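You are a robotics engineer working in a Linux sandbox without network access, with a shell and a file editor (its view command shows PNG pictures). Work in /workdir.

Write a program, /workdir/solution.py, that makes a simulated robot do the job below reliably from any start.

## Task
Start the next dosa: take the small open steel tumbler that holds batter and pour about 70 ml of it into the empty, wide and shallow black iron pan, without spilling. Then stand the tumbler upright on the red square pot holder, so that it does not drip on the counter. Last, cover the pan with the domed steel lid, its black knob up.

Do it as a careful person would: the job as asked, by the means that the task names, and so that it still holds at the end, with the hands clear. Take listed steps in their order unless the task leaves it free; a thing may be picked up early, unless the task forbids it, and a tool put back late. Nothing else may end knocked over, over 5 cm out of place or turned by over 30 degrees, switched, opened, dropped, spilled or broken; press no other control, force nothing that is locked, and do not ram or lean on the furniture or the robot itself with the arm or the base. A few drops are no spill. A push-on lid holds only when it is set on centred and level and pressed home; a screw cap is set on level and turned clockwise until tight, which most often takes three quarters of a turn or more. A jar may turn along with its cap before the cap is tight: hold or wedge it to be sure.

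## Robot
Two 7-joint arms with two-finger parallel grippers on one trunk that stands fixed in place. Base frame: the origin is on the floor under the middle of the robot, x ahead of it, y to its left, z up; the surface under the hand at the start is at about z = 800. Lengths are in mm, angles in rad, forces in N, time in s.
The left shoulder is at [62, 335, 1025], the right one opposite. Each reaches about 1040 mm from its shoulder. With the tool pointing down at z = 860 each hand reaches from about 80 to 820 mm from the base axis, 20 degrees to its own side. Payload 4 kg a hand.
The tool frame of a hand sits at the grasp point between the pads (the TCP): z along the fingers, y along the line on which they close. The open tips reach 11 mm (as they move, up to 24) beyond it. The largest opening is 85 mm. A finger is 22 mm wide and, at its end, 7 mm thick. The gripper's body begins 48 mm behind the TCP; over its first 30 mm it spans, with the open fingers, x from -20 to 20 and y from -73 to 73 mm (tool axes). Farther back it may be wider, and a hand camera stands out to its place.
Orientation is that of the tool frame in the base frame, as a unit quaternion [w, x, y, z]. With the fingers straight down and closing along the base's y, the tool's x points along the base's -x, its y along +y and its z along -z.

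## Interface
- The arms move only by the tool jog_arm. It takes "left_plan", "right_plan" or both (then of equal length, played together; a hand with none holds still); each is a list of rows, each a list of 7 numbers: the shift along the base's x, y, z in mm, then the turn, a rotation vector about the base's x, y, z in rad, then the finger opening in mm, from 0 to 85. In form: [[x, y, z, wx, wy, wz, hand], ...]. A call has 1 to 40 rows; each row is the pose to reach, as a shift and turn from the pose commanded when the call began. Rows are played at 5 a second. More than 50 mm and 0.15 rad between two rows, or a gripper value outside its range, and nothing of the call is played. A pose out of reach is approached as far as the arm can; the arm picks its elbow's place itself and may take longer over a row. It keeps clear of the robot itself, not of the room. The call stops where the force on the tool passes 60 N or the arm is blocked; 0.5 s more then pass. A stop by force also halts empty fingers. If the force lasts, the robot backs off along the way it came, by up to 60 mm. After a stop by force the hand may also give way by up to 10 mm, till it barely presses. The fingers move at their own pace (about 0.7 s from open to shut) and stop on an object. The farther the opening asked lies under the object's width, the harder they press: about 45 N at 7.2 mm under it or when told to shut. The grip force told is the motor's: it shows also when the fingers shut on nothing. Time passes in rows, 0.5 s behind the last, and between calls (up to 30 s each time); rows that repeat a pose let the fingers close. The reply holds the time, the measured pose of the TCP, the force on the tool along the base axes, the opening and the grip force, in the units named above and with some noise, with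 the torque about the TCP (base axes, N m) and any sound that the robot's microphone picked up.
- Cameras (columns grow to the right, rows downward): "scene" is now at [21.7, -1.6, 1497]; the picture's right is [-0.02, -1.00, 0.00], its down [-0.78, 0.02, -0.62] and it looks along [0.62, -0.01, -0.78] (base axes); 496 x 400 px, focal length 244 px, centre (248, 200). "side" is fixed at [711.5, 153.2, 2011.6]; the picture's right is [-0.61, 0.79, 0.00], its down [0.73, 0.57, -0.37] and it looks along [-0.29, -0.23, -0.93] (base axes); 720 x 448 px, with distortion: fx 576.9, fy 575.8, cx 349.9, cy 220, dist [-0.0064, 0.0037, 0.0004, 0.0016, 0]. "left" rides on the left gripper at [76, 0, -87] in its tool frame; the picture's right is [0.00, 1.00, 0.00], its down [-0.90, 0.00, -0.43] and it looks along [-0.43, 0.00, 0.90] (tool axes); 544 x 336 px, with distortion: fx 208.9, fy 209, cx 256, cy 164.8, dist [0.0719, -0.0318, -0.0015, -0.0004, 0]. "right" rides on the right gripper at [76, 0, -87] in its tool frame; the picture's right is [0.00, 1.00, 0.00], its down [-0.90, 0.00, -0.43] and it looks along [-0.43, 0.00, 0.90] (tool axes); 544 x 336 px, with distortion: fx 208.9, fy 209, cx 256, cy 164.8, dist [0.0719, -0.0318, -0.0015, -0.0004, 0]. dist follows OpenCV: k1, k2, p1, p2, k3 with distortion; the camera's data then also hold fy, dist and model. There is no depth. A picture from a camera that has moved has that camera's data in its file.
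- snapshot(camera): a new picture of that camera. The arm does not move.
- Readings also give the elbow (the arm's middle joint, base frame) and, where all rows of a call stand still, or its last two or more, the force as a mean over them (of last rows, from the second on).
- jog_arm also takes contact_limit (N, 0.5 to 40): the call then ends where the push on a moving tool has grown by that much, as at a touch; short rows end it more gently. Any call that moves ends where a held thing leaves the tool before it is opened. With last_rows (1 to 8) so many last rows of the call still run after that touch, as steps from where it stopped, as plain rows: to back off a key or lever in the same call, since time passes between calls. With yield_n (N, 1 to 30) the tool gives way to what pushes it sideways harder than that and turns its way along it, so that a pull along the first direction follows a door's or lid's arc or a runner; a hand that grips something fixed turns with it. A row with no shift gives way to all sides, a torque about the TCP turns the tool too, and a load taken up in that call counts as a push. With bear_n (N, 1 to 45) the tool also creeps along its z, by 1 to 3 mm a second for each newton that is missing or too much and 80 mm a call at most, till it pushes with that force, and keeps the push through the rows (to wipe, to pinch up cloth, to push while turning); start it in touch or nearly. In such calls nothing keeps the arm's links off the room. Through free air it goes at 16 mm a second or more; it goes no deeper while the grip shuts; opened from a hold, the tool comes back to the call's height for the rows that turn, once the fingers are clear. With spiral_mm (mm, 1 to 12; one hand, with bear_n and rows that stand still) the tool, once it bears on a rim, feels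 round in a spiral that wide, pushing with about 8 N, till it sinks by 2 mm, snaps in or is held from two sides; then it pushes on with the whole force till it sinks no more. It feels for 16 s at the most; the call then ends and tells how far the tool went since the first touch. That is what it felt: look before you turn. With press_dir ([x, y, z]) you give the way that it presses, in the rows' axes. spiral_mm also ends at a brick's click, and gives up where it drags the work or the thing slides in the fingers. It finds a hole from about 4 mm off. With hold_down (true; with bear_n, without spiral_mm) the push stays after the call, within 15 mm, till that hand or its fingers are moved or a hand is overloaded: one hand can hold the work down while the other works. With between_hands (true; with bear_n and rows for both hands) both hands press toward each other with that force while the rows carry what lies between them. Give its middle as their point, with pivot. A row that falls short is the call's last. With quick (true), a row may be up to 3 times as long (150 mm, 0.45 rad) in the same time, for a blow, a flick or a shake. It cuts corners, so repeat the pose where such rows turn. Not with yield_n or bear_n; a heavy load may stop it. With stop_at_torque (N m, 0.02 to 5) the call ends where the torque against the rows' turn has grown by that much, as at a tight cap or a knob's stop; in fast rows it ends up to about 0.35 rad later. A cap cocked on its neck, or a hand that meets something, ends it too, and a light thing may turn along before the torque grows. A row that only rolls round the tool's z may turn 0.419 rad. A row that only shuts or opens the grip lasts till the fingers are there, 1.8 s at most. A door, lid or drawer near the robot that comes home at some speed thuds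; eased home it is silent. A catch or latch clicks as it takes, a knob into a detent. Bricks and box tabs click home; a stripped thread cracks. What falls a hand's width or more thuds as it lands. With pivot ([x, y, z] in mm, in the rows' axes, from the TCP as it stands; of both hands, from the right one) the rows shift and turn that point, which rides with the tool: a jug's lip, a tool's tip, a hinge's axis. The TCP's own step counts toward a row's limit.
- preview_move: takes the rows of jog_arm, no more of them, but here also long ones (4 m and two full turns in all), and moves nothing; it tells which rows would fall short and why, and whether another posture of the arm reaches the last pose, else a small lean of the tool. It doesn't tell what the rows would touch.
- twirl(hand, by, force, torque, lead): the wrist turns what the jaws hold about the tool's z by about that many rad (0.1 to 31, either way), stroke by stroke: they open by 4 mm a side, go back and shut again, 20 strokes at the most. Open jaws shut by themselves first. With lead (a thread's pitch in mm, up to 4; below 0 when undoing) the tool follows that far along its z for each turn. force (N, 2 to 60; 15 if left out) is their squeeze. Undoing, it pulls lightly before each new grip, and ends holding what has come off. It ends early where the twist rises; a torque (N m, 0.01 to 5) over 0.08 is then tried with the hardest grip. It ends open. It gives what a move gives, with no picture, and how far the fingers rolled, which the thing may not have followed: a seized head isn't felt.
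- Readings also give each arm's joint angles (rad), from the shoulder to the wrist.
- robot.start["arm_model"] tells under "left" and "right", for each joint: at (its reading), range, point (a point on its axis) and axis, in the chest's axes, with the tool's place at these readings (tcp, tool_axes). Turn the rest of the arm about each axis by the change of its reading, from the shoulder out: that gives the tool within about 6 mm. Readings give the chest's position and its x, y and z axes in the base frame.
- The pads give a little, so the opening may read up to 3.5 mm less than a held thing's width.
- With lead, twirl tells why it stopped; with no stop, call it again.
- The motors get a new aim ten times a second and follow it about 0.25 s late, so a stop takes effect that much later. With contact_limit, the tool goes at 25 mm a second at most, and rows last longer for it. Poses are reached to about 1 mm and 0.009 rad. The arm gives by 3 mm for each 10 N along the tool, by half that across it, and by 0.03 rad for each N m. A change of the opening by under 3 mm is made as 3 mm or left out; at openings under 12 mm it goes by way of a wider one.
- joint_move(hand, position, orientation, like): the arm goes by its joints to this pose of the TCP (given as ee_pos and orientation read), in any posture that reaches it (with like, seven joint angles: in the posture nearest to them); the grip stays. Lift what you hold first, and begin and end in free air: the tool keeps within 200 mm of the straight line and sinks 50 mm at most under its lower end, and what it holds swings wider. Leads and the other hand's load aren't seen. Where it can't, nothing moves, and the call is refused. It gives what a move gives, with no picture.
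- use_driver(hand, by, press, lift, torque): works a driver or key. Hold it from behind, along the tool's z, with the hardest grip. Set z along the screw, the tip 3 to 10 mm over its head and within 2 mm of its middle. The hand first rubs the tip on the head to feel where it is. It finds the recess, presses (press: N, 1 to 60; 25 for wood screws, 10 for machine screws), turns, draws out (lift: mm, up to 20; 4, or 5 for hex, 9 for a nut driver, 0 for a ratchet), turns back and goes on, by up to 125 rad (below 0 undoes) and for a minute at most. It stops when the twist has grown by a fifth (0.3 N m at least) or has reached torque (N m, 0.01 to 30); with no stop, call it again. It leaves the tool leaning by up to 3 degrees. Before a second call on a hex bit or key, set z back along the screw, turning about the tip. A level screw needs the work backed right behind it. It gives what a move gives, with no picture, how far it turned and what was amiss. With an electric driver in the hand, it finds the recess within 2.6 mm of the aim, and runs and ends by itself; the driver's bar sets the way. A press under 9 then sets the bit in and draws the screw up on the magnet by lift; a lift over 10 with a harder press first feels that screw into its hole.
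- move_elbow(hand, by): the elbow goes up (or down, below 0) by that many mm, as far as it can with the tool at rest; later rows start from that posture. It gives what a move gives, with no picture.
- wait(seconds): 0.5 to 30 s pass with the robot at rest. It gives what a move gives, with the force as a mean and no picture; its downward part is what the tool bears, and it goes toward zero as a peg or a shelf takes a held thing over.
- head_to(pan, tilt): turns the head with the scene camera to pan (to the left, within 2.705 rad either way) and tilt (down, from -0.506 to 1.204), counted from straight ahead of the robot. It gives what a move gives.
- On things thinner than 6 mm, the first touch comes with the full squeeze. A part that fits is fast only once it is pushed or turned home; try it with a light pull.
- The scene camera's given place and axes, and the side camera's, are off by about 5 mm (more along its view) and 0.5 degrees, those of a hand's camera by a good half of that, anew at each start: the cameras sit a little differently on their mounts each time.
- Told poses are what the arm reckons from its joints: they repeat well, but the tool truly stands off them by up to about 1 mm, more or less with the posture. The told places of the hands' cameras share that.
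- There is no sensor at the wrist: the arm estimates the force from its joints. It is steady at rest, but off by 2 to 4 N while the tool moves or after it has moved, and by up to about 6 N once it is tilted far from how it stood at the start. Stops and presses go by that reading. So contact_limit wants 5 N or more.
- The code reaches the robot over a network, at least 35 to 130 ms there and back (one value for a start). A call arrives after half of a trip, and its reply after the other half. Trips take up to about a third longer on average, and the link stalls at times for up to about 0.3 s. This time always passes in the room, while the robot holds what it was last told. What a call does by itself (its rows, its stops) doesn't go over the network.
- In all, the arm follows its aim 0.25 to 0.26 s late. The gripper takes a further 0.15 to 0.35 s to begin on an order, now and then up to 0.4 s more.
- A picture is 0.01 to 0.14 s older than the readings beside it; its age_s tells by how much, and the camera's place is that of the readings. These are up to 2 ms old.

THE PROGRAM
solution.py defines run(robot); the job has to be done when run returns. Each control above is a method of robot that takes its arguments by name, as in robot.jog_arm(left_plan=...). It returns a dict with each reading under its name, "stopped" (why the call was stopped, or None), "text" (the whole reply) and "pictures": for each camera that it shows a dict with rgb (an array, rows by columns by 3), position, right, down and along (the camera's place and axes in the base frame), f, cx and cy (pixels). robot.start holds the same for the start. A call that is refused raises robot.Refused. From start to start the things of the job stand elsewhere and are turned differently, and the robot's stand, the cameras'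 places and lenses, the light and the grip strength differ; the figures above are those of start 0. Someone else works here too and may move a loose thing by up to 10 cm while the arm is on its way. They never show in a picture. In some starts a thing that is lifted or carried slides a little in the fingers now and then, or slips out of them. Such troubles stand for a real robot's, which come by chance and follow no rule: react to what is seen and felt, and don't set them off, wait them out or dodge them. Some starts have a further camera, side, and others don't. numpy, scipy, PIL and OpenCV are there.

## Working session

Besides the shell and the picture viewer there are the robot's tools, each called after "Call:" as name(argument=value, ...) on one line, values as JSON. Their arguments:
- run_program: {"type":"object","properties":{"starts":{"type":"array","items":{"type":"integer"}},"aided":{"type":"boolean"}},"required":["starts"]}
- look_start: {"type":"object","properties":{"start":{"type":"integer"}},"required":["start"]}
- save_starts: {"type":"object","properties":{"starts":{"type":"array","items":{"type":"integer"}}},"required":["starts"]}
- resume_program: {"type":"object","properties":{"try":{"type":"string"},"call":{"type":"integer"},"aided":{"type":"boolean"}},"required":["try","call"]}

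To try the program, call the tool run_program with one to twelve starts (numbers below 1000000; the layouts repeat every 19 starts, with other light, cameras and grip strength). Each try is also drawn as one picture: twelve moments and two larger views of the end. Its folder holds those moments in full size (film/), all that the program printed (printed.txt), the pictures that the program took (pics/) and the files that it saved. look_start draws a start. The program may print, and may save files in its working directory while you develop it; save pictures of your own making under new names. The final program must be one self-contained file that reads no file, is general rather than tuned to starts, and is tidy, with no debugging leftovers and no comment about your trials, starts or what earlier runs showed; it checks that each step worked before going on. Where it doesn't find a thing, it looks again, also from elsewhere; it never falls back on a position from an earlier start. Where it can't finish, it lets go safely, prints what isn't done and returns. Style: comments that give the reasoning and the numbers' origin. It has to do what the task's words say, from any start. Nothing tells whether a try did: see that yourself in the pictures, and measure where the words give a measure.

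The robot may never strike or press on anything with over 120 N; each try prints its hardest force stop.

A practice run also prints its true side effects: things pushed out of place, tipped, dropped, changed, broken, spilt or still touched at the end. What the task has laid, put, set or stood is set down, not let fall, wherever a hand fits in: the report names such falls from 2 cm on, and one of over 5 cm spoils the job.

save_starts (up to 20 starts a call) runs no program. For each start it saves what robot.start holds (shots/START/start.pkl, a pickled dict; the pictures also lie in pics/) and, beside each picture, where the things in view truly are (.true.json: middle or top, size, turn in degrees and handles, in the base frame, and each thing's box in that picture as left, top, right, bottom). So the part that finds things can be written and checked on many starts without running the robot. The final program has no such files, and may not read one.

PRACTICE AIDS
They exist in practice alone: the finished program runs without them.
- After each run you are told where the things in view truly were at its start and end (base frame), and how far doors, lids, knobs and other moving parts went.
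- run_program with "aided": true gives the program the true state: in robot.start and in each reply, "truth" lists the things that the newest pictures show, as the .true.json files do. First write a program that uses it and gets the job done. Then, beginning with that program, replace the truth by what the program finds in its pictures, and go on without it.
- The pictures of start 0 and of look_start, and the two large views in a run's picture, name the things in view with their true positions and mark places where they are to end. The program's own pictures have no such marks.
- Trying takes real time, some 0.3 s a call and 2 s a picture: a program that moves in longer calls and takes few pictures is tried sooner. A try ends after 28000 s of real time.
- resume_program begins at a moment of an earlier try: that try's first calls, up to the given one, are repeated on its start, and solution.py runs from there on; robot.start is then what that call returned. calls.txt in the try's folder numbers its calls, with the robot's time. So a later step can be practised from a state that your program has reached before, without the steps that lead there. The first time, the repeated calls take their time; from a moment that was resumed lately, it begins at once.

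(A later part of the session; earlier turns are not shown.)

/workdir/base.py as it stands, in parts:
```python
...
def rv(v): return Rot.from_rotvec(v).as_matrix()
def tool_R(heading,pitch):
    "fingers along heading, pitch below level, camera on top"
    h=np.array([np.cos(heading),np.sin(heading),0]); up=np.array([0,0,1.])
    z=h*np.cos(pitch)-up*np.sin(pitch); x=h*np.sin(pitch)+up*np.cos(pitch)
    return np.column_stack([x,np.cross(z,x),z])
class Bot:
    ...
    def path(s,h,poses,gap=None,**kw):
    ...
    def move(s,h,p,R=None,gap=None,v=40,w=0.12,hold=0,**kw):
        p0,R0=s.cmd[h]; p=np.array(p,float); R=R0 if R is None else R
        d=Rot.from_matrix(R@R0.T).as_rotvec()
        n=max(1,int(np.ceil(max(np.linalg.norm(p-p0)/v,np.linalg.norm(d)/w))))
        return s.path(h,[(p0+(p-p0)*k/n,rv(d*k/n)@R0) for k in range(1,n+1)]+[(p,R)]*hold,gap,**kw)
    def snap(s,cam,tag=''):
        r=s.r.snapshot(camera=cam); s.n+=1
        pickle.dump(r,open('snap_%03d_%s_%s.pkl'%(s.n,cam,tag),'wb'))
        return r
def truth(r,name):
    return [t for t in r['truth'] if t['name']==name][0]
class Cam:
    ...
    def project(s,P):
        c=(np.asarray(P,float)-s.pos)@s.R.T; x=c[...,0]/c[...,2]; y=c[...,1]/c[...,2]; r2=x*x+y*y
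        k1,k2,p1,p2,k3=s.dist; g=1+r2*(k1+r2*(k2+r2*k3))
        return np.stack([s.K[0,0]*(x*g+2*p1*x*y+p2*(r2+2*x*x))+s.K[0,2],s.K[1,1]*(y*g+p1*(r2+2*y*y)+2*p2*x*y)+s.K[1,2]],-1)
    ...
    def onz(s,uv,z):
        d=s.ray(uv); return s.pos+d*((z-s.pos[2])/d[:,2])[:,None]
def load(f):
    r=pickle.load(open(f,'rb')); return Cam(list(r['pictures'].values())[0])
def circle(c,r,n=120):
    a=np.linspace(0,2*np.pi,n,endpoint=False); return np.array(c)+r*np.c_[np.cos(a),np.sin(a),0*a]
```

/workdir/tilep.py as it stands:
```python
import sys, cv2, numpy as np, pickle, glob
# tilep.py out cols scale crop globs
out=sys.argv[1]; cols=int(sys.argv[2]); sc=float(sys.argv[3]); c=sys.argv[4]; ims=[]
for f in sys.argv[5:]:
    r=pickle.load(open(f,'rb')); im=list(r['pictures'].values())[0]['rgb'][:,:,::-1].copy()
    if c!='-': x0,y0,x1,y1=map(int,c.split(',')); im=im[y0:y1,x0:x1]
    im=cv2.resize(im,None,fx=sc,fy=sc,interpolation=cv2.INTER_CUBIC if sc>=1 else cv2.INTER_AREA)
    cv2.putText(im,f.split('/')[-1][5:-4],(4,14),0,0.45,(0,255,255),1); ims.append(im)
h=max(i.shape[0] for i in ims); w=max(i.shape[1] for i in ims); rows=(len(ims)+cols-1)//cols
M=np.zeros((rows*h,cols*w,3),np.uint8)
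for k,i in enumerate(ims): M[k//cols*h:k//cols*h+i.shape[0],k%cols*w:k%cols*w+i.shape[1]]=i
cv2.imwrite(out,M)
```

View /workdir/viz/a.png

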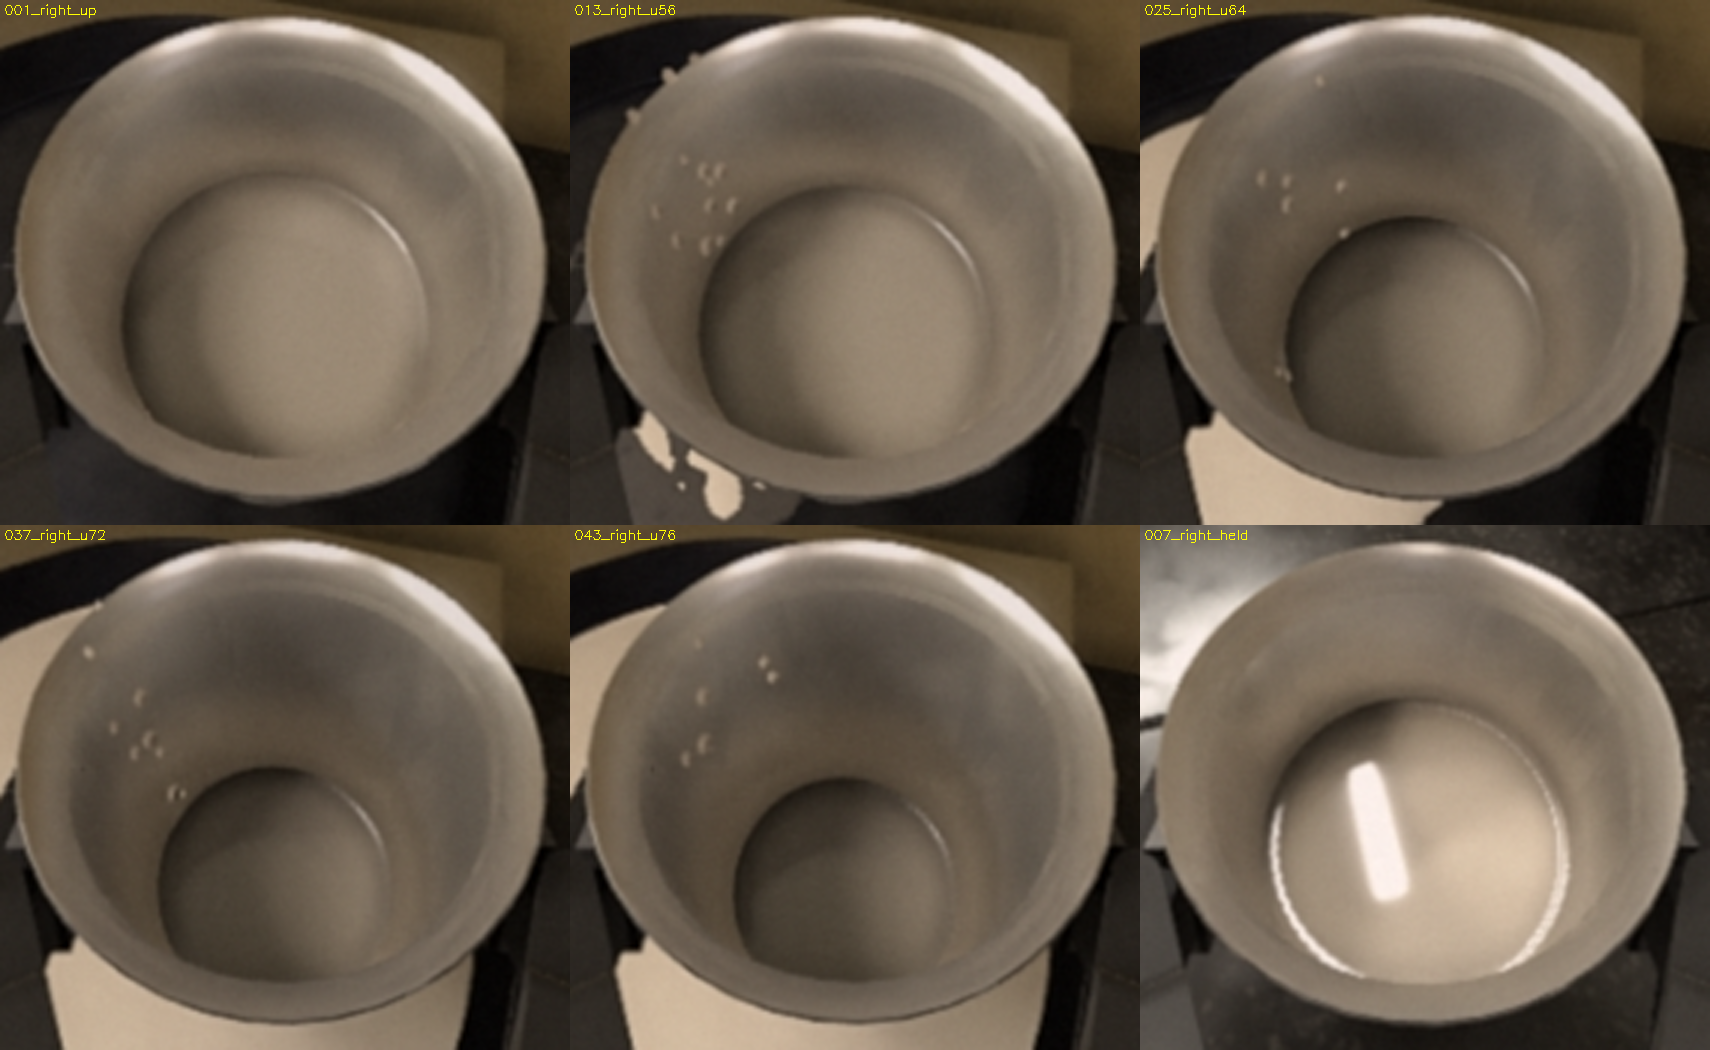

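```bash
cd /workdir; cat > probe4.py <<'E'
def run(robot):
    b=Bot(robot); rad=np.radians
    T=np.array(truth(robot.start,'steel tumbler')['centre']); P=np.array(truth(robot.start,'iron dosa pan')['centre'])
    b.move('left',[400,380,1200],tool_R(rad(-100),rad(90)))
    b.move('left',[480,380,1200],tool_R(rad(-40),rad(60)))
    hg=rad(85); g=np.array([np.cos(hg),np.sin(hg),0]); n=np.cross([0,0,1],g)
    b.move('right',[T[0],T[1],1100],tool_R(hg,rad(90)))
    def views(tag):
        T=np.array(truth(b.snap('right','pre'),'steel tumbler')['centre'])
        for a,c in ((0,0),(-65,0),(-30,45),(25,40),(25,-40),(-30,-45)):
            b.move('right',np.array([T[0],T[1],925])+a*g+c*n,tool_R(hg,rad(55)),hold=2); 
            b.snap('right',tag)
        return np.array(truth(b.last,'steel tumbler')['centre'])
    hd=rad(15); h=np.array([np.cos(hd),np.sin(hd),0]); R=tool_R(hd,rad(25))
    d=np.array([np.cos(hd+rad(60)),np.sin(hd+rad(60)),0]); ax=np.cross([0,0,1],d)
    lip=3*h+[0,0,28]+37*d
    def pose(t):
        Q=rv(ax*t); foot=Q@(-9*d+[0,0,-96]); z=975-min(foot[2],-45)
        return np.array([P[0],P[1],z])-10*d-Q@lip,Q@R
    def tilt(a,c,step):
        k=int(np.ceil(abs(c-a)/step)); b.path('right',[pose(rad(t)) for t in np.linspace(a,c,k+1)[1:]])
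    Rg=tool_R(hg,rad(25))
    b.move('right',[T[0],T[1],960],tool_R(hg,rad(55)))
    for k,ang in enumerate((62,74,100,None)):
        T=views('v%d'%k)
        if ang is None: break
        G=np.array([T[0],T[1],868.])-3*g
        b.move('right',G-70*g+[0,0,70],Rg); b.move('right',G-65*Rg[:,2],Rg); b.move('right',G,v=10)
        b.move('right',G,gap=55,hold=4); b.snap('right','held%d'%k)
        b.move('right',G+[0,0,190],v=20)
        if k==0:
            b.move('left',G+[0,190,190]+[0,0,0],tool_R(rad(-95),rad(0)))
            for dz,dy in ((-100,130),(-80,90),(-110,75)):
                b.move('left',G+[0,dy,190+dz],hold=2); b.snap('left','side')
            b.move('left',G+[0,190,190]); b.move('left',[480,380,1200],tool_R(rad(-40),rad(60)))
        b.move('right',*pose(0),v=20,w=0.06); robot.wait(seconds=4); b.snap('right','before%d'%k)
        tilt(0,36,4); tilt(36,ang,0.7); robot.wait(seconds=5); tilt(ang,0,4); robot.wait(seconds=4); b.snap('right','after%d'%k)
        b.move('right',G+[0,0,190],Rg,v=20,w=0.06); b.move('right',G+[0,0,10],v=20); b.move('right',G-[0,0,1],v=4); b.snap('right','down%d'%k)
        b.move('right',G,gap=85,hold=3); b.move('right',G-65*Rg[:,2],v=15); b.move('right',G-70*g+[0,0,90])
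        b.move('right',[T[0],T[1],960],tool_R(hg,rad(55)))
E
cat base.py probe4.py > solution.py
```

```text
(no output)
```

Call:
run_program(starts=[1,15], aided=true)

```text
start 1: the program crashed; ended at 214 s after 113 calls; force stops 0; side effects: tumbler tipped; tumbler is still touched; picture: runs/005_start1/film.png
truly, at the start (base frame, mm): steel tumbler middle [378.0, 98.0, 848.0], turned 4.0 degrees; iron dosa pan middle [779.0, -29.0, 954.0], turned -101.0 degrees; pot holder middle [458.0, 341.0, 806.0], turned -47.0 degrees; steel pan lid middle [322.0, -83.0, 832.0], turned 92.0 degrees; right burner knob middle [588.0, -25.0, 881.0], turned to 0.0 degrees (shut 0.0, open 170.0); dinner plate middle [650.0, 178.0, 922.0], turned -90.0 degrees; ragi dosa middle [651.0, 181.0, 916.0], its own corners [[620.0, 271.0, 917.0], [558.0, 170.0, 911.0], [661.0, 87.0, 914.0], [745.0, 182.0, 916.0]], 100% lying open; left burner knob middle [588.0, 433.0, 881.0], turned to 0.0 degrees (shut 0.0, open 170.0); oil spoon middle [565.0, -250.0, 807.0], turned 82.0 degrees
truly, at the end (base frame, mm): steel tumbler middle [763.0, -94.0, 1048.0], turned -28.0 degrees; iron dosa pan middle [779.0, -29.0, 954.0], turned -101.0 degrees; pot holder middle [458.0, 341.0, 806.0], turned -47.0 degrees; steel pan lid middle [322.0, -83.0, 832.0], turned 92.0 degrees; low pan support middle [778.0, -24.0, 925.0], turned -45.0 degrees; burner head middle [778.0, -24.0, 913.0], turned -90.0 degrees; drip tray middle [778.0, -24.0, 905.0], turned -70.0 degrees; right burner knob middle [588.0, -25.0, 881.0], turned to 0.0 degrees (shut 0.0, open 170.0); wooden spatula middle [686.0, -244.0, 869.0], turned -178.0 degrees; lid middle [721.0, -313.0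, 940.0], turned -72.0 degrees; steel oil bowl middle [688.0, -216.0, 831.0], turned -90.0 degrees; oil jar middle [721.0, -313.0, 874.0], turned -72.0 degrees; dinner plate middle [650.0, 178.0, 922.0], turned -90.0 degrees; ragi dosa middle [651.0, 181.0, 916.0], its own corners [[620.0, 271.0, 917.0], [558.0, 170.0, 911.0], [661.0, 87.0, 914.0], [745.0, 182.0, 916.0]], 100% lying open; square trivet middle [841.0, 210.0, 945.0], turned -94.0 degrees; lid middle [786.0, -363.0, 913.0], turned -90.0 degrees
truly, parts that move: right burner knob turns from 0 (shut) to 170 (open) degrees: 0 at the start, 0 to 0 on the way, 0 at the end; left burner knob turns from 0 (shut) to 170 (open) degrees: 0 at the start, 0 to 0 on the way, 0 at the end; middle burner knob turns from 0 (shut) to 170 (open) degrees: 0 at the start, 0 to 0 on the way, 0 at the end; left pot cupboard door turns from 0 (shut) to 108 (open) degrees: 0 at the start, 0 to 0 on the way, 0 at the end
7, -3.0]
t 194.0 right err 0.3 0.003 None [0.501, 0.628, -0.063, 1.368, -2.079, -0.62, 2.452] [278.9, -216.0, 1365.1] 64.7 [-0.4, -0.9, -1.8]
t 202.6 right err 0.6 0.004 None [0.611, 0.813, -0.087, 1.049, -2.08, -1.082, 2.869] [313.0, -159.8, 1315.0] 64.7 [0.6, 2.1, -2.0]
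t 208.4 right err 11.3 0.218 None [0.503, 1.011, -0.613, 0.801, -1.602, -1.524, 3.061] [374.1, -164.9, 1252.0] 64.7 [-1.9, -1.8, -1.7]
time_s: 208.4
left_ee_pos: [480.0, 380.3, 1200.1]
left_orientation: [0.088, 0.907, -0.332, 0.243]
left_contact_force: [0.0, -0.3, 1.1]
left_ft_torque: [0.19, -0.04, -0.1]
left_finger_gap: 85.3
left_grip_force: 0.1
left_joint angles: [-0.639, 0.061, -0.188, 1.438, -0.468, 1.431, 1.169]
left_elbow: [76.2, 348.9, 1445.1]
right_ee_pos: [764.4, -73.8, 1054.3]
right_orientation: [0.444, 0.775, 0.399, 0.206]
right_contact_force: [-1.9, -1.8, -1.7]
right_ft_torque: [0.12, -0.27, 0.44]
right_finger_gap: 64.7
right_grip_force: 30.1
right_joint angles: [0.503, 1.011, -0.613, 0.801, -1.602, -1.524, 3.061]
right_elbow: [374.1, -164.9, 1252.0]
right hand out of reach, approached as far as the arm can: row 26 (row 26: joint 7 at its end (1 is at the shoulder); short by 4.0 mm and 0.052 rad)
right joints allow a turn about the tool's z of: [6.109, 0.0]
chest position: [0.0, 0.0, 1024.9]
chest axes: [[1.0, 0.0, 0.0], [0.0, 1.0, 0.0], [0.0, 0.0, 1.0]]
head pan, tilt: [0.091, 0.88]
Traceback (most recent call last):
  File "solution.py", line 96, in run
    tilt(0,36,4); tilt(36,ang,0.7); robot.wait(seconds=5); tilt(ang,0,4); robot.wait(seconds=4); b.snap('right','after%d'%k)
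                                                           ~~~~^^^^^^^^^
  File "solution.py", line 80, in tilt
    k=int(np.ceil(abs(c-a)/step)); b.path('right',[pose(rad(t)) for t in np.linspace(a,c,k+1)[1:]])
                                   ~~~~~~^^^^^^^^^^^^^^^^^^^^^^^^^^^^^^^^^^^^^^^^^^^^^^^^^^^^^^^^^^
  File "solution.py", line 24, in path
    s.last=s.r.jog_arm(**{h+'_plan':rows},**kw)
           ~~~~~~~~~~~^^^^^^^^^^^^^^^^^^^^^^^^^
Refused: row 1 steps farther than a row can; nothing moved

start 15: the program crashed; ended at 223 s after 113 calls; force stops 0; side effects: tumbler tipped; tumbler is still touched; picture: runs/005_start15/film.png
truly, at the start (base frame, mm): steel tumbler middle [350.0, 107.0, 848.0], turned 154.0 degrees; iron dosa pan middle [779.0, -79.0, 954.0], turned -101.0 degrees; pot holder middle [447.0, 381.0, 806.0], turned 85.0 degrees; steel pan lid middle [307.0, -167.0, 832.0], turned 70.0 degrees; right burner knob middle [588.0, -75.0, 881.0], turned to 0.0 degrees (shut 0.0, open 170.0); dinner plate middle [650.0, 128.0, 922.0], turned -90.0 degrees; ragi dosa middle [651.0, 131.0, 916.0], its own corners [[620.0, 221.0, 917.0], [557.0, 120.0, 911.0], [661.0, 37.0, 914.0], [745.0, 132.0, 916.0]], 100% lying open; left burner knob middle [588.0, 383.0, 881.0], turned to 0.0 degrees (shut 0.0, open 170.0); oil spoon middle [565.0, -300.0, 807.0], turned 82.0 degrees
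truly, at the end (base frame, mm): steel tumbler middle [762.0, -140.0, 1052.0], turned 127.0 degrees; iron dosa pan middle [779.0, -79.0, 954.0], turned -101.0 degrees; pot holder middle [447.0, 381.0, 806.0], turned 85.0 degrees; steel pan lid middle [307.0, -167.0, 832.0], turned 70.0 degrees; low pan support middle [778.0, -74.0, 925.0], turned -45.0 degrees; burner head middle [778.0, -74.0, 913.0], turned -90.0 degrees; drip tray middle [778.0, -74.0, 905.0], turned -70.0 degrees; right burner knob middle [588.0, -75.0, 881.0], turned to 0.0 degrees (shut 0.0, open 170.0); wooden spatula middle [686.0, -294.0, 869.0], turned -178.0 degrees; lid middle [721.0, -363.0, 940.0], turned -72.0 degrees; steel oil bowl middle [688.0, -266.0, 831.0], turned -90.0 degrees; dinner plate middle [650.0, 128.0, 922.0], turned -90.0 degrees; ragi dosa middle [651.0, 131.0, 916.0], its own corners [[620.0, 221.0, 917.0], [557.0, 120.0, 911.0], [661.0, 37.0, 914.0], [745.0, 132.0, 916.0]], 100% lying open; square trivet middle [841.0, 160.0, 945.0], turned -94.0 degrees; oil jar middle [721.0, -363.0, 874.0], turned -72.0 degrees; tall pan support middle [852.0, 157.0, 927.0], turned -47.0 degrees
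truly, parts that move: right burner knob turns from 0 (shut) to 170 (open) degrees: 0 at the start, 0 to 0 on the way, 0 at the end; left burner knob turns from 0 (shut) to 170 (open) degrees: 0 at the start, 0 to 0 on the way, 0 at the end; middle burner knob turns from 0 (shut) to 170 (open) degrees: 0 at the start, 0 to 0 on the way, 0 at the end; left pot cupboard door turns from 0 (shut) to 108 (open) degrees: 0 at the start, 0 to 0 on the way, 0 at the end
 0.4, -1.2]
t 201.4 right err 0.3 0.005 None [-0.134, 0.887, -1.189, 1.438, -1.377, -1.152, 2.332] [378.0, -381.9, 1295.0] 65.7 [-0.2, -0.3, -1.1]
t 210.1 right err 0.6 0.004 None [0.155, 0.948, -1.007, 1.166, -1.428, -1.456, 2.756] [395.9, -286.0, 1274.9] 65.7 [-0.2, -0.1, -1.3]
t 217.1 right err 7.1 0.148 None [0.419, 0.963, -0.628, 0.934, -1.574, -1.517, 3.06] [377.3, -197.1, 1268.0] 65.7 [0.4, -0.2, -0.4]
time_s: 217.1
left_ee_pos: [479.8, 380.3, 1200.2]
left_orientation: [0.089, 0.907, -0.33, 0.245]
left_contact_force: [1.2, -1.5, 1.1]
left_ft_torque: [0.16, 0.1, 0.01]
left_finger_gap: 85.3
left_grip_force: 0.0
left_joint angles: [-0.707, 0.061, -0.26, 1.438, -0.464, 1.424, 1.162]
left_elbow: [74.9, 350.0, 1444.9]
right_ee_pos: [764.9, -119.9, 1055.9]
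right_orientation: [0.467, 0.762, 0.409, 0.185]
right_contact_force: [0.4, -0.2, -0.4]
right_ft_torque: [0.15, 0.1, -0.18]
right_finger_gap: 65.7
right_grip_force: 30.4
right_joint angles: [0.419, 0.963, -0.628, 0.934, -1.574, -1.517, 3.06]
right_elbow: [377.3, -197.1, 1268.0]
right hand out of reach, approached as far as the arm can: row 32 (row 32: joint 7 at its end (1 is at the shoulder); short by 3.0 mm and 0.052 rad)
right joints allow a turn about the tool's z of: [6.109, 0.0]
chest position: [0.0, 0.1, 1024.8]
chest axes: [[1.0, 0.0, 0.0], [0.0, 1.0, 0.0], [0.0, 0.0, 1.0]]
head pan, tilt: [0.066, 0.953]
Traceback (most recent call last):
  File "solution.py", line 96, in run
    tilt(0,36,4); tilt(36,ang,0.7); robot.wait(seconds=5); tilt(ang,0,4); robot.wait(seconds=4); b.snap('right','after%d'%k)
                                                           ~~~~^^^^^^^^^
  File "solution.py", line 80, in tilt
    k=int(np.ceil(abs(c-a)/step)); b.path('right',[pose(rad(t)) for t in np.linspace(a,c,k+1)[1:]])
                                   ~~~~~~^^^^^^^^^^^^^^^^^^^^^^^^^^^^^^^^^^^^^^^^^^^^^^^^^^^^^^^^^^
  File "solution.py", line 24, in path
    s.last=s.r.jog_arm(**{h+'_plan':rows},**kw)
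           ~~~~~~~~~~~^^^^^^^^^^^^^^^^^^^^^^^^^
Refused: row 1 steps farther than a row can; nothing moved
```

```bash
cd /workdir; R=runs/005_start1; python3 tilep.py viz/a.png 6 1.0 130,60,400,336 $R/snap*right_v* $R/snap*side* $R/snap*before* 
```

```text
(no output)
```

View /workdir/viz/a.png

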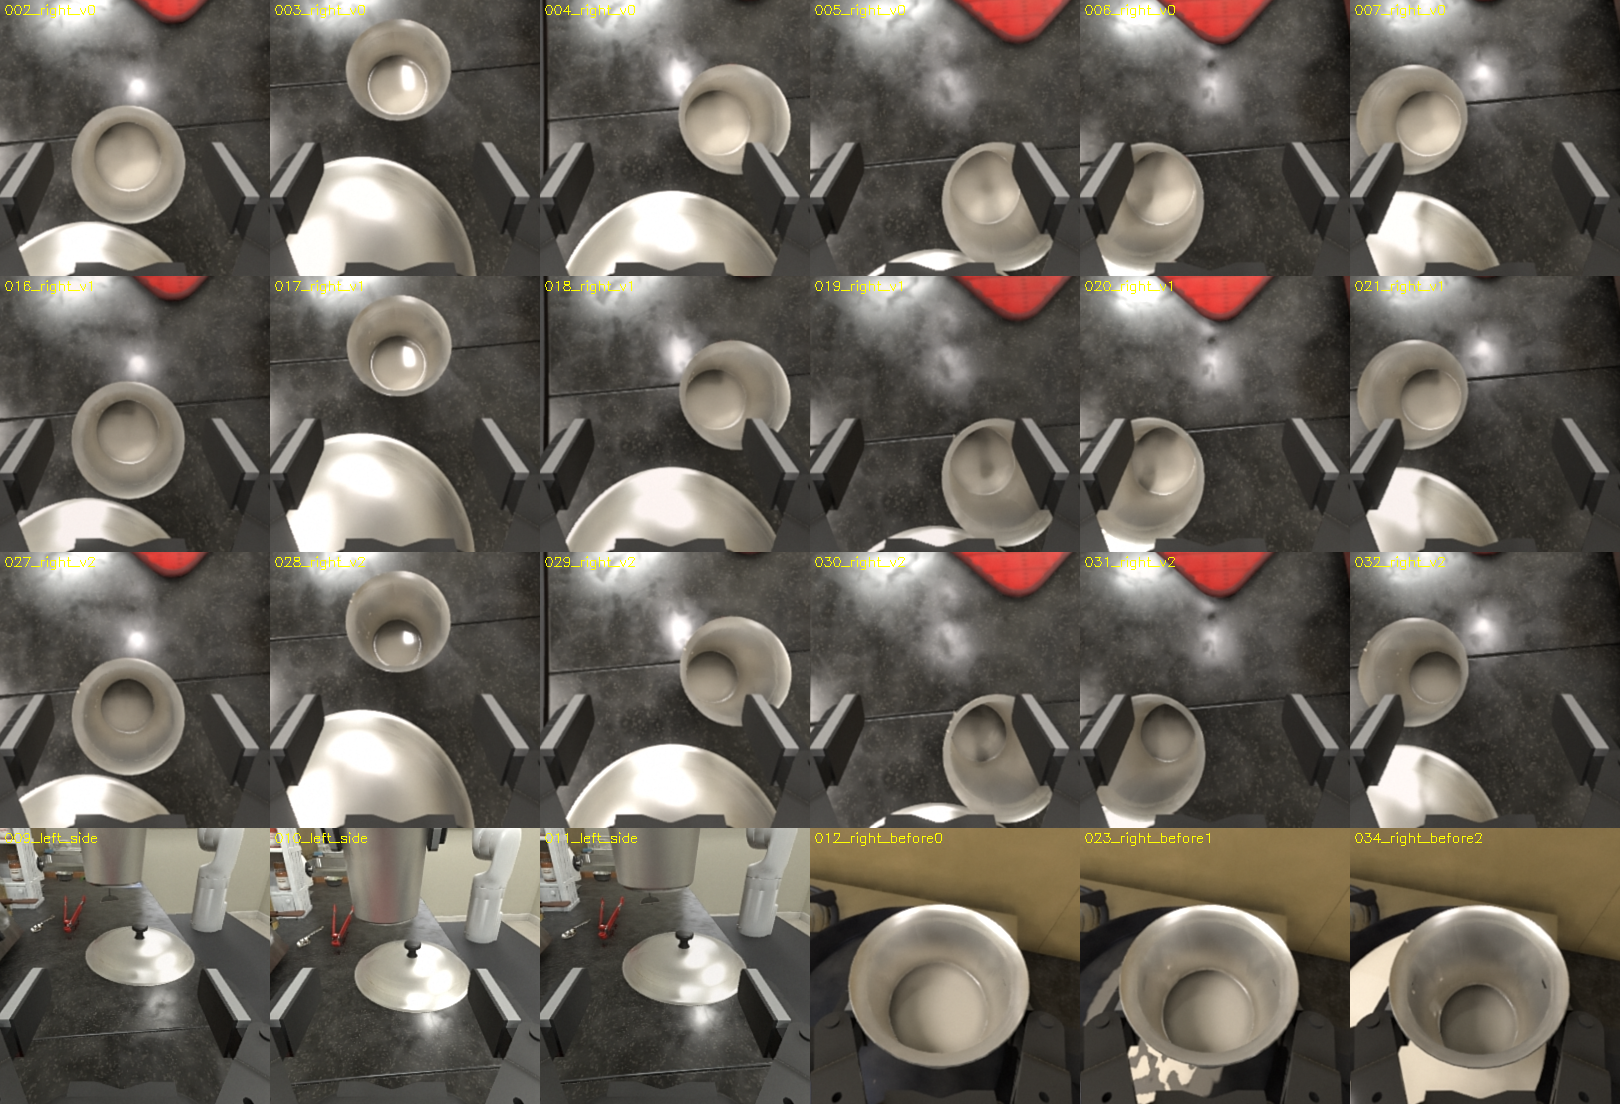

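```bash
cd /workdir; cat > fit.py <<'E'
from base import *
import glob
from scipy.optimize import least_squares
from scipy.ndimage import gaussian_filter1d, map_coordinates
def unwrap(img,uv,reach,step=0.25):
    t=np.roll(uv,-1,0)-np.roll(uv,1,0); n=np.c_[t[:,1],-t[:,0]]; n/=np.linalg.norm(n,axis=1)[:,None]
    if np.sum(n*(uv-uv.mean(0)))<0: n=-n
    s=np.arange(-reach,reach+1e-6,step)
    P=uv[:,None]+n[:,None]*s[None,:,None]
    out=np.stack([map_coordinates(img[...,c].astype(float),[P[...,1],P[...,0]],order=3,mode='nearest') for c in range(3)],-1)
    return out,s,n
def peaks(img,uv,reach,mode='abs',smooth=1.0):
    U,s,n=unwrap(img,uv,reach)
    U=gaussian_filter1d(U,smooth,axis=0,mode='wrap')
    g=gaussian_filter1d(np.log(U.mean(-1)+10) if mode!='abs' else U.mean(-1),2,axis=1,order=1)*4
    a=np.abs(g) if mode=='abs' else (g if mode=='up' else -g)
    a=a*np.exp(-0.5*(s/reach/1.0)**2)
    k=np.clip(a.argmax(1),1,len(s)-2); i=np.arange(len(uv))
    y0,y1,y2=a[i,k-1],a[i,k],a[i,k+1]; d=np.clip(0.5*(y0-y2)/np.minimum(y0-2*y1+y2,-1e-9),-1,1)
    off=s[k]+d*0.25
    return uv+n*off[:,None],n,y1
class Adj(Cam):
    def adjust(s,m):
        if not hasattr(s,'pos0'): s.pos0=s.pos; s.R0=s.R
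        s.pos=s.pos0+m[:3]@s.R0; s.R=rv(m[3:6])@s.R0
def loada(f):
    r=pickle.load(open(f,'rb')); c=Adj(list(r['pictures'].values())[0]); c.truth=r.get('truth'); return c
E
cat > t2.py <<'E'
from fit import *
import sys
run=sys.argv[1]
sets=[[loada(f) for f in sorted(glob.glob(f'{run}/snap*right_v{k}.pkl'))] for k in range(3)]
T=[np.array([t for t in s[0].truth if t['name']=='steel tumbler'][0]['centre'])[:2] for s in sets]
N=120
# params: mount(6), per set xy, rim r, oval c,s
x=np.r_[np.zeros(6),np.ravel(T),37,0,0]
a=np.linspace(0,2*np.pi,N,endpoint=False)
def rim(x,k):
    r=x[12]+x[13]*np.cos(2*a)+x[14]*np.sin(2*a)
    return np.c_[x[6+2*k]+r*np.cos(a),x[7+2*k]+r*np.sin(a),895.5+0*a]
for reach in (8,4,2,2):
    obs=[]
    for k,s in enumerate(sets):
        for c in s:
            c.adjust(x); obs.append((k,c,*peaks(c.rgb,c.project(rim(x,k)),reach)))
    def res(x):
        out=[x[:3]/30,x[3:6]/0.05]
        for k,c,p,n,w in obs:
            c.adjust(x); out.append(np.sum((c.project(rim(x,k))-p)*n,1))
        return np.concatenate(out)
    r=least_squares(res,x,loss='cauchy',f_scale=0.3); x=r.x
np.set_printoptions(precision=3,suppress=True,linewidth=200)
print(x,np.median(np.abs(r.fun)),T)
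for s in sets:
    for c in s: c.adjust(x)
# level: search
rows=[]
for k,s in enumerate(sets):
    best=[]
    for z in np.arange(805,875,1.):
        for rr in np.arange(24,34,0.5):
            sc=0
            for c in s[:3]+s[5:]:
                if not hasattr(c,'g'):
                    L=cv2.GaussianBlur(np.log(c.rgb.mean(-1)+10.),(0,0),0.7); c.g=np.minimum(np.hypot(cv2.Sobel(L,-1,1,0),cv2.Sobel(L,-1,0,1)),0.4)
                uv=c.project(circle([x[6+2*k],x[7+2*k],z],rr,60)); sc+=map_coordinates(c.g,[uv[:,1],uv[:,0]],order=1).mean()
            best.append((sc,z,rr))
    sc,z,rr=max(best); y=np.array([x[6+2*k],x[7+2*k],z,rr])
    for reach in (2.5,2,1.5):
        obs=[(c,*peaks(c.rgb,c.project(circle(y[:3],y[3],N)),reach,'up')) for c in s]
        def res(y): return np.concatenate([np.sum((c.project(circle(y[:3],y[3],N))-p)*n,1)[w>0.05] for c,p,n,w in obs]+[(y[:2]-x[6+2*k:8+2*k])*20])
        r=least_squares(res,y,loss='cauchy',f_scale=0.2); y=r.x
    print(k,z,rr,y-[x[6+2*k],x[7+2*k],800,0],np.median(np.abs(r.fun)),len(r.fun))
    rows.append(np.hstack([cv2.resize(np.clip(unwrap(c.rgb,c.project(circle(y[:3],y[3],240)),8)[0],0,255).astype(np.uint8)[...,::-1],None,fx=3,fy=1.3) for c in s]))
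M=np.vstack(rows)
for i in range(6): M[::6,i*195+97]=(0,0,255)
cv2.imwrite('viz/a.png',M)
E
python3 t2.py runs/005_start15; python3 t2.py runs/005_start1
```

```text
[-56.144   4.228   3.583  -0.004  -0.002   0.    294.695 104.231 294.718 104.512 294.999 104.216  37.555  -0.036   0.011] 0.19507751072785168 [array([350., 107.]), array([350., 107.]), array([350., 107.])]
0 846.0 29.5 [-0.436  1.103 48.568 28.562] 0.2578605740537616 346
1 840.0 28.5 [-0.505  0.988 41.131 27.882] 0.3072342524246059 371
2 819.0 27.0 [-0.182  0.953 20.073 26.456] 0.24041528678933147 461
[ -1.9   -13.852   3.563   0.005   0.006  -0.004 377.491 110.814 378.232 111.322 378.483 111.809  37.69   -0.028  -0.009] 0.1412210160452193 [array([378.,  98.]), array([379.,  98.]), array([379.,  99.])]
0 848.0 29.5 [-0.887  0.789 48.782 28.754] 0.20831699272464346 292
1 840.0 28.5 [-0.852  0.631 40.184 27.92 ] 0.20049614545036115 341
2 815.0 28.5 [-0.702 -0.002 19.266 27.264] 0.1658875560008419 405
```

View /workdir/viz/a.png

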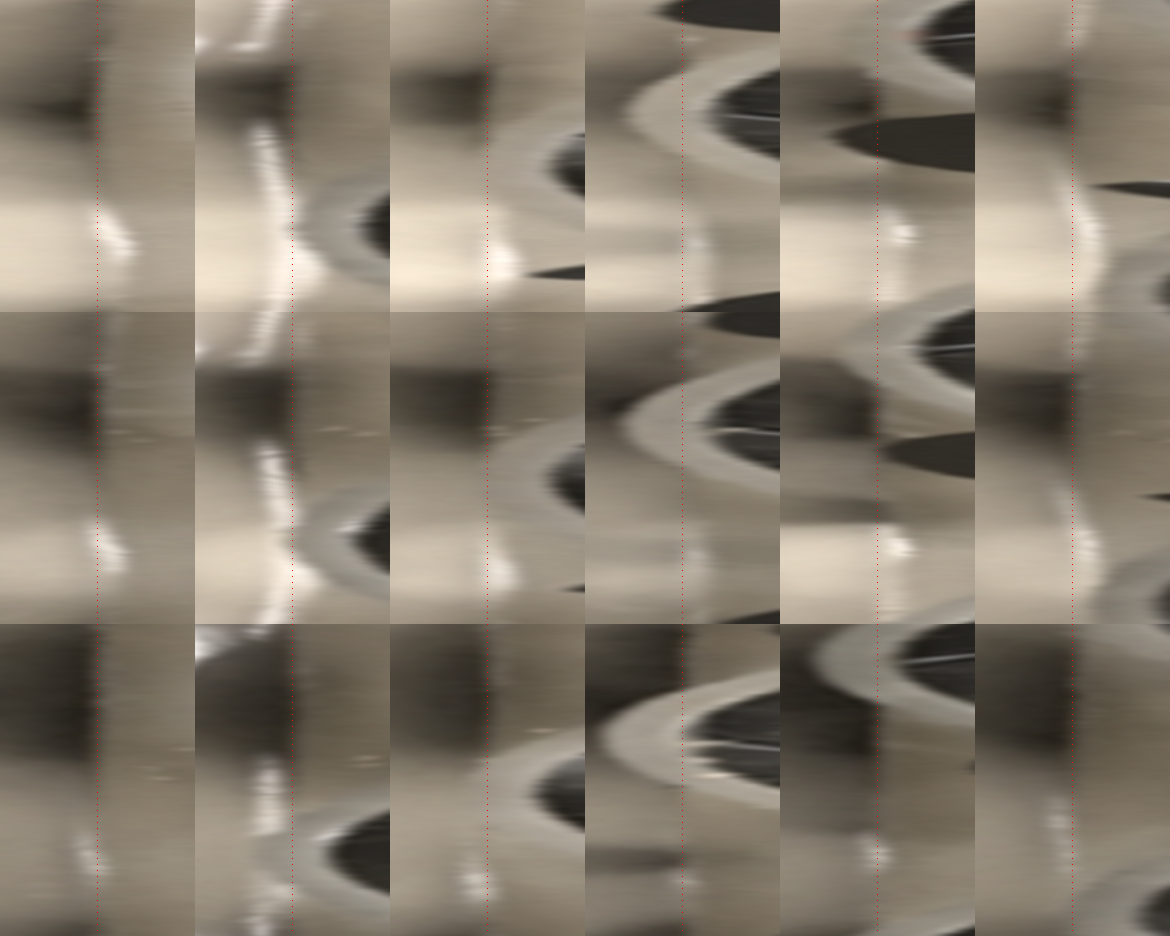

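```bash
cd /workdir; cat > t3.py <<'E'
from fit import *
import sys
np.set_printoptions(precision=3,suppress=True,linewidth=200)
def outer(img,uv,reach,thr=0.03):
    U,s,n=unwrap(img,uv,reach+1)
    U=gaussian_filter1d(U.mean(-1),1,axis=0,mode='wrap')
    g=gaussian_filter1d(U,1.5,axis=1,order=1)*4/U.mean(1)[:,None]
    a=np.abs(g); off=np.zeros(len(uv)); w=np.zeros(len(uv)); sg=np.zeros(len(uv))
    for i in range(len(uv)):
        k=np.where((a[i,1:-1]>=a[i,:-2])&(a[i,1:-1]>a[i,2:])&(np.abs(s[1:-1])<=reach))[0]+1
        if not len(k): continue
        k=k[a[i,k]>max(thr,0.45*a[i,k].max())]
        if not len(k): continue
        k=k[-1]; y0,y1,y2=a[i,k-1:k+2]; off[i]=s[k]+0.125*(y0-y2)/(y0-2*y1+y2); w[i]=y1; sg[i]=np.sign(g[i,k])
    return uv+n*off[:,None],n,w,sg
if __name__=='__main__':
  for run in sys.argv[1:]:
    sets=[[loada(f) for f in sorted(glob.glob(f'{run}/snap*right_v{k}.pkl'))] for k in range(3)]
    T=[np.array([t for t in s[0].truth if t['name']=='steel tumbler'][0]['centre'])[:2] for s in sets]
    N=120
    x=np.r_[np.zeros(6),np.ravel(T),37.5]
    def rim(x,k): return circle([x[6+2*k],x[7+2*k],895.5],x[12],N)
    for reach in (8,4,2,2):
        obs=[]
        for k,s in enumerate(sets):
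            for c in s:
                c.adjust(x); obs.append((k,c,*peaks(c.rgb,c.project(rim(x,k)),reach)))
        def res(x):
            out=[x[:3]/30,x[3:6]/0.05,(x[6:8]-T[0])]
            for k,c,p,n,w in obs:
                c.adjust(x); out.append(np.sum((c.project(rim(x,k))-p)*n,1))
            return np.concatenate(out)
        r=least_squares(res,x,loss='cauchy',f_scale=0.3); x=r.x
    print(x,np.median(np.abs(r.fun)))
    for s in sets:
        for c in s: c.adjust(x)
    for k,s in enumerate(sets):
        y=np.array([x[6+2*k],x[7+2*k],[848,840,820][k],[29.5,28.7,27.2][k]])
        for reach in (2.5,2,1.5,1.5):
            obs=[]
            for c in s:
                C=circle(y[:3],y[3],N); p,n,w,sg=outer(c.rgb,c.project(C),reach)
                q=c.onz(c.project(C),888)[:,:2]; ok=(np.linalg.norm(q-y[:2],axis=1)<31.5)&(w>0)&(w<0.45)
                obs.append((c,p,n,ok,sg))
            def res(y): return np.concatenate([np.sum((c.project(circle(y[:3],y[3],N))-p)*n,1)[ok] for c,p,n,ok,sg in obs])
            r=least_squares(res,y,loss='cauchy',f_scale=0.2); y=r.x
        sg=np.concatenate([o[4][o[3]] for o in obs])
        print(k,y-[x[6+2*k],x[7+2*k],800,0],np.median(np.abs(r.fun)),len(r.fun),'up',np.median(r.fun[sg>0]),(sg>0).sum(),'down',np.median(r.fun[sg<0]))
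E
python3 t3.py runs/005_start15 runs/005_start1; python3 tilep.py viz/a.png 3 2.6 170,0,370,200 runs/005_start1/snap*side* runs/005_start15/snap*side*
```

```text
[ -1.249  -3.112   4.818  -0.004  -0.001   0.    349.977 106.983 349.998 107.095 350.28  106.934  37.555] 0.2052124842395629
0 [ 0.014  0.329 48.26  29.428] 0.2559405930898924 481 up -0.057006144534572575 162 down 0.06510949421811424
1 [-0.02   0.235 40.505 28.806] 0.2854986300469588 500 up -3.030065655634269e-05 181 down 0.034512133091784795
2 [ 0.034  0.19  19.788 27.231] 0.26847335151446766 461 up -0.0185133868825919 237 down -0.02761214086944549
[ -0.262  -1.254   1.437   0.005   0.006  -0.004 377.997  98.014 378.802  98.523 379.027  99.009  37.688] 0.13905222783737042
0 [-0.184  0.124 48.395 29.813] 0.24915707506383203 486 up -0.026916611931987133 202 down 0.06945092653861809
1 [-0.361 -0.076 39.629 28.956] 0.27631593952272365 505 up 0.03505295552628131 218 down 0.011000513332953392
2 [-0.629 -0.114 19.22  27.519] 0.2192012964523782 476 up -0.020310897001568944 336 down 0.10667563021986334
```

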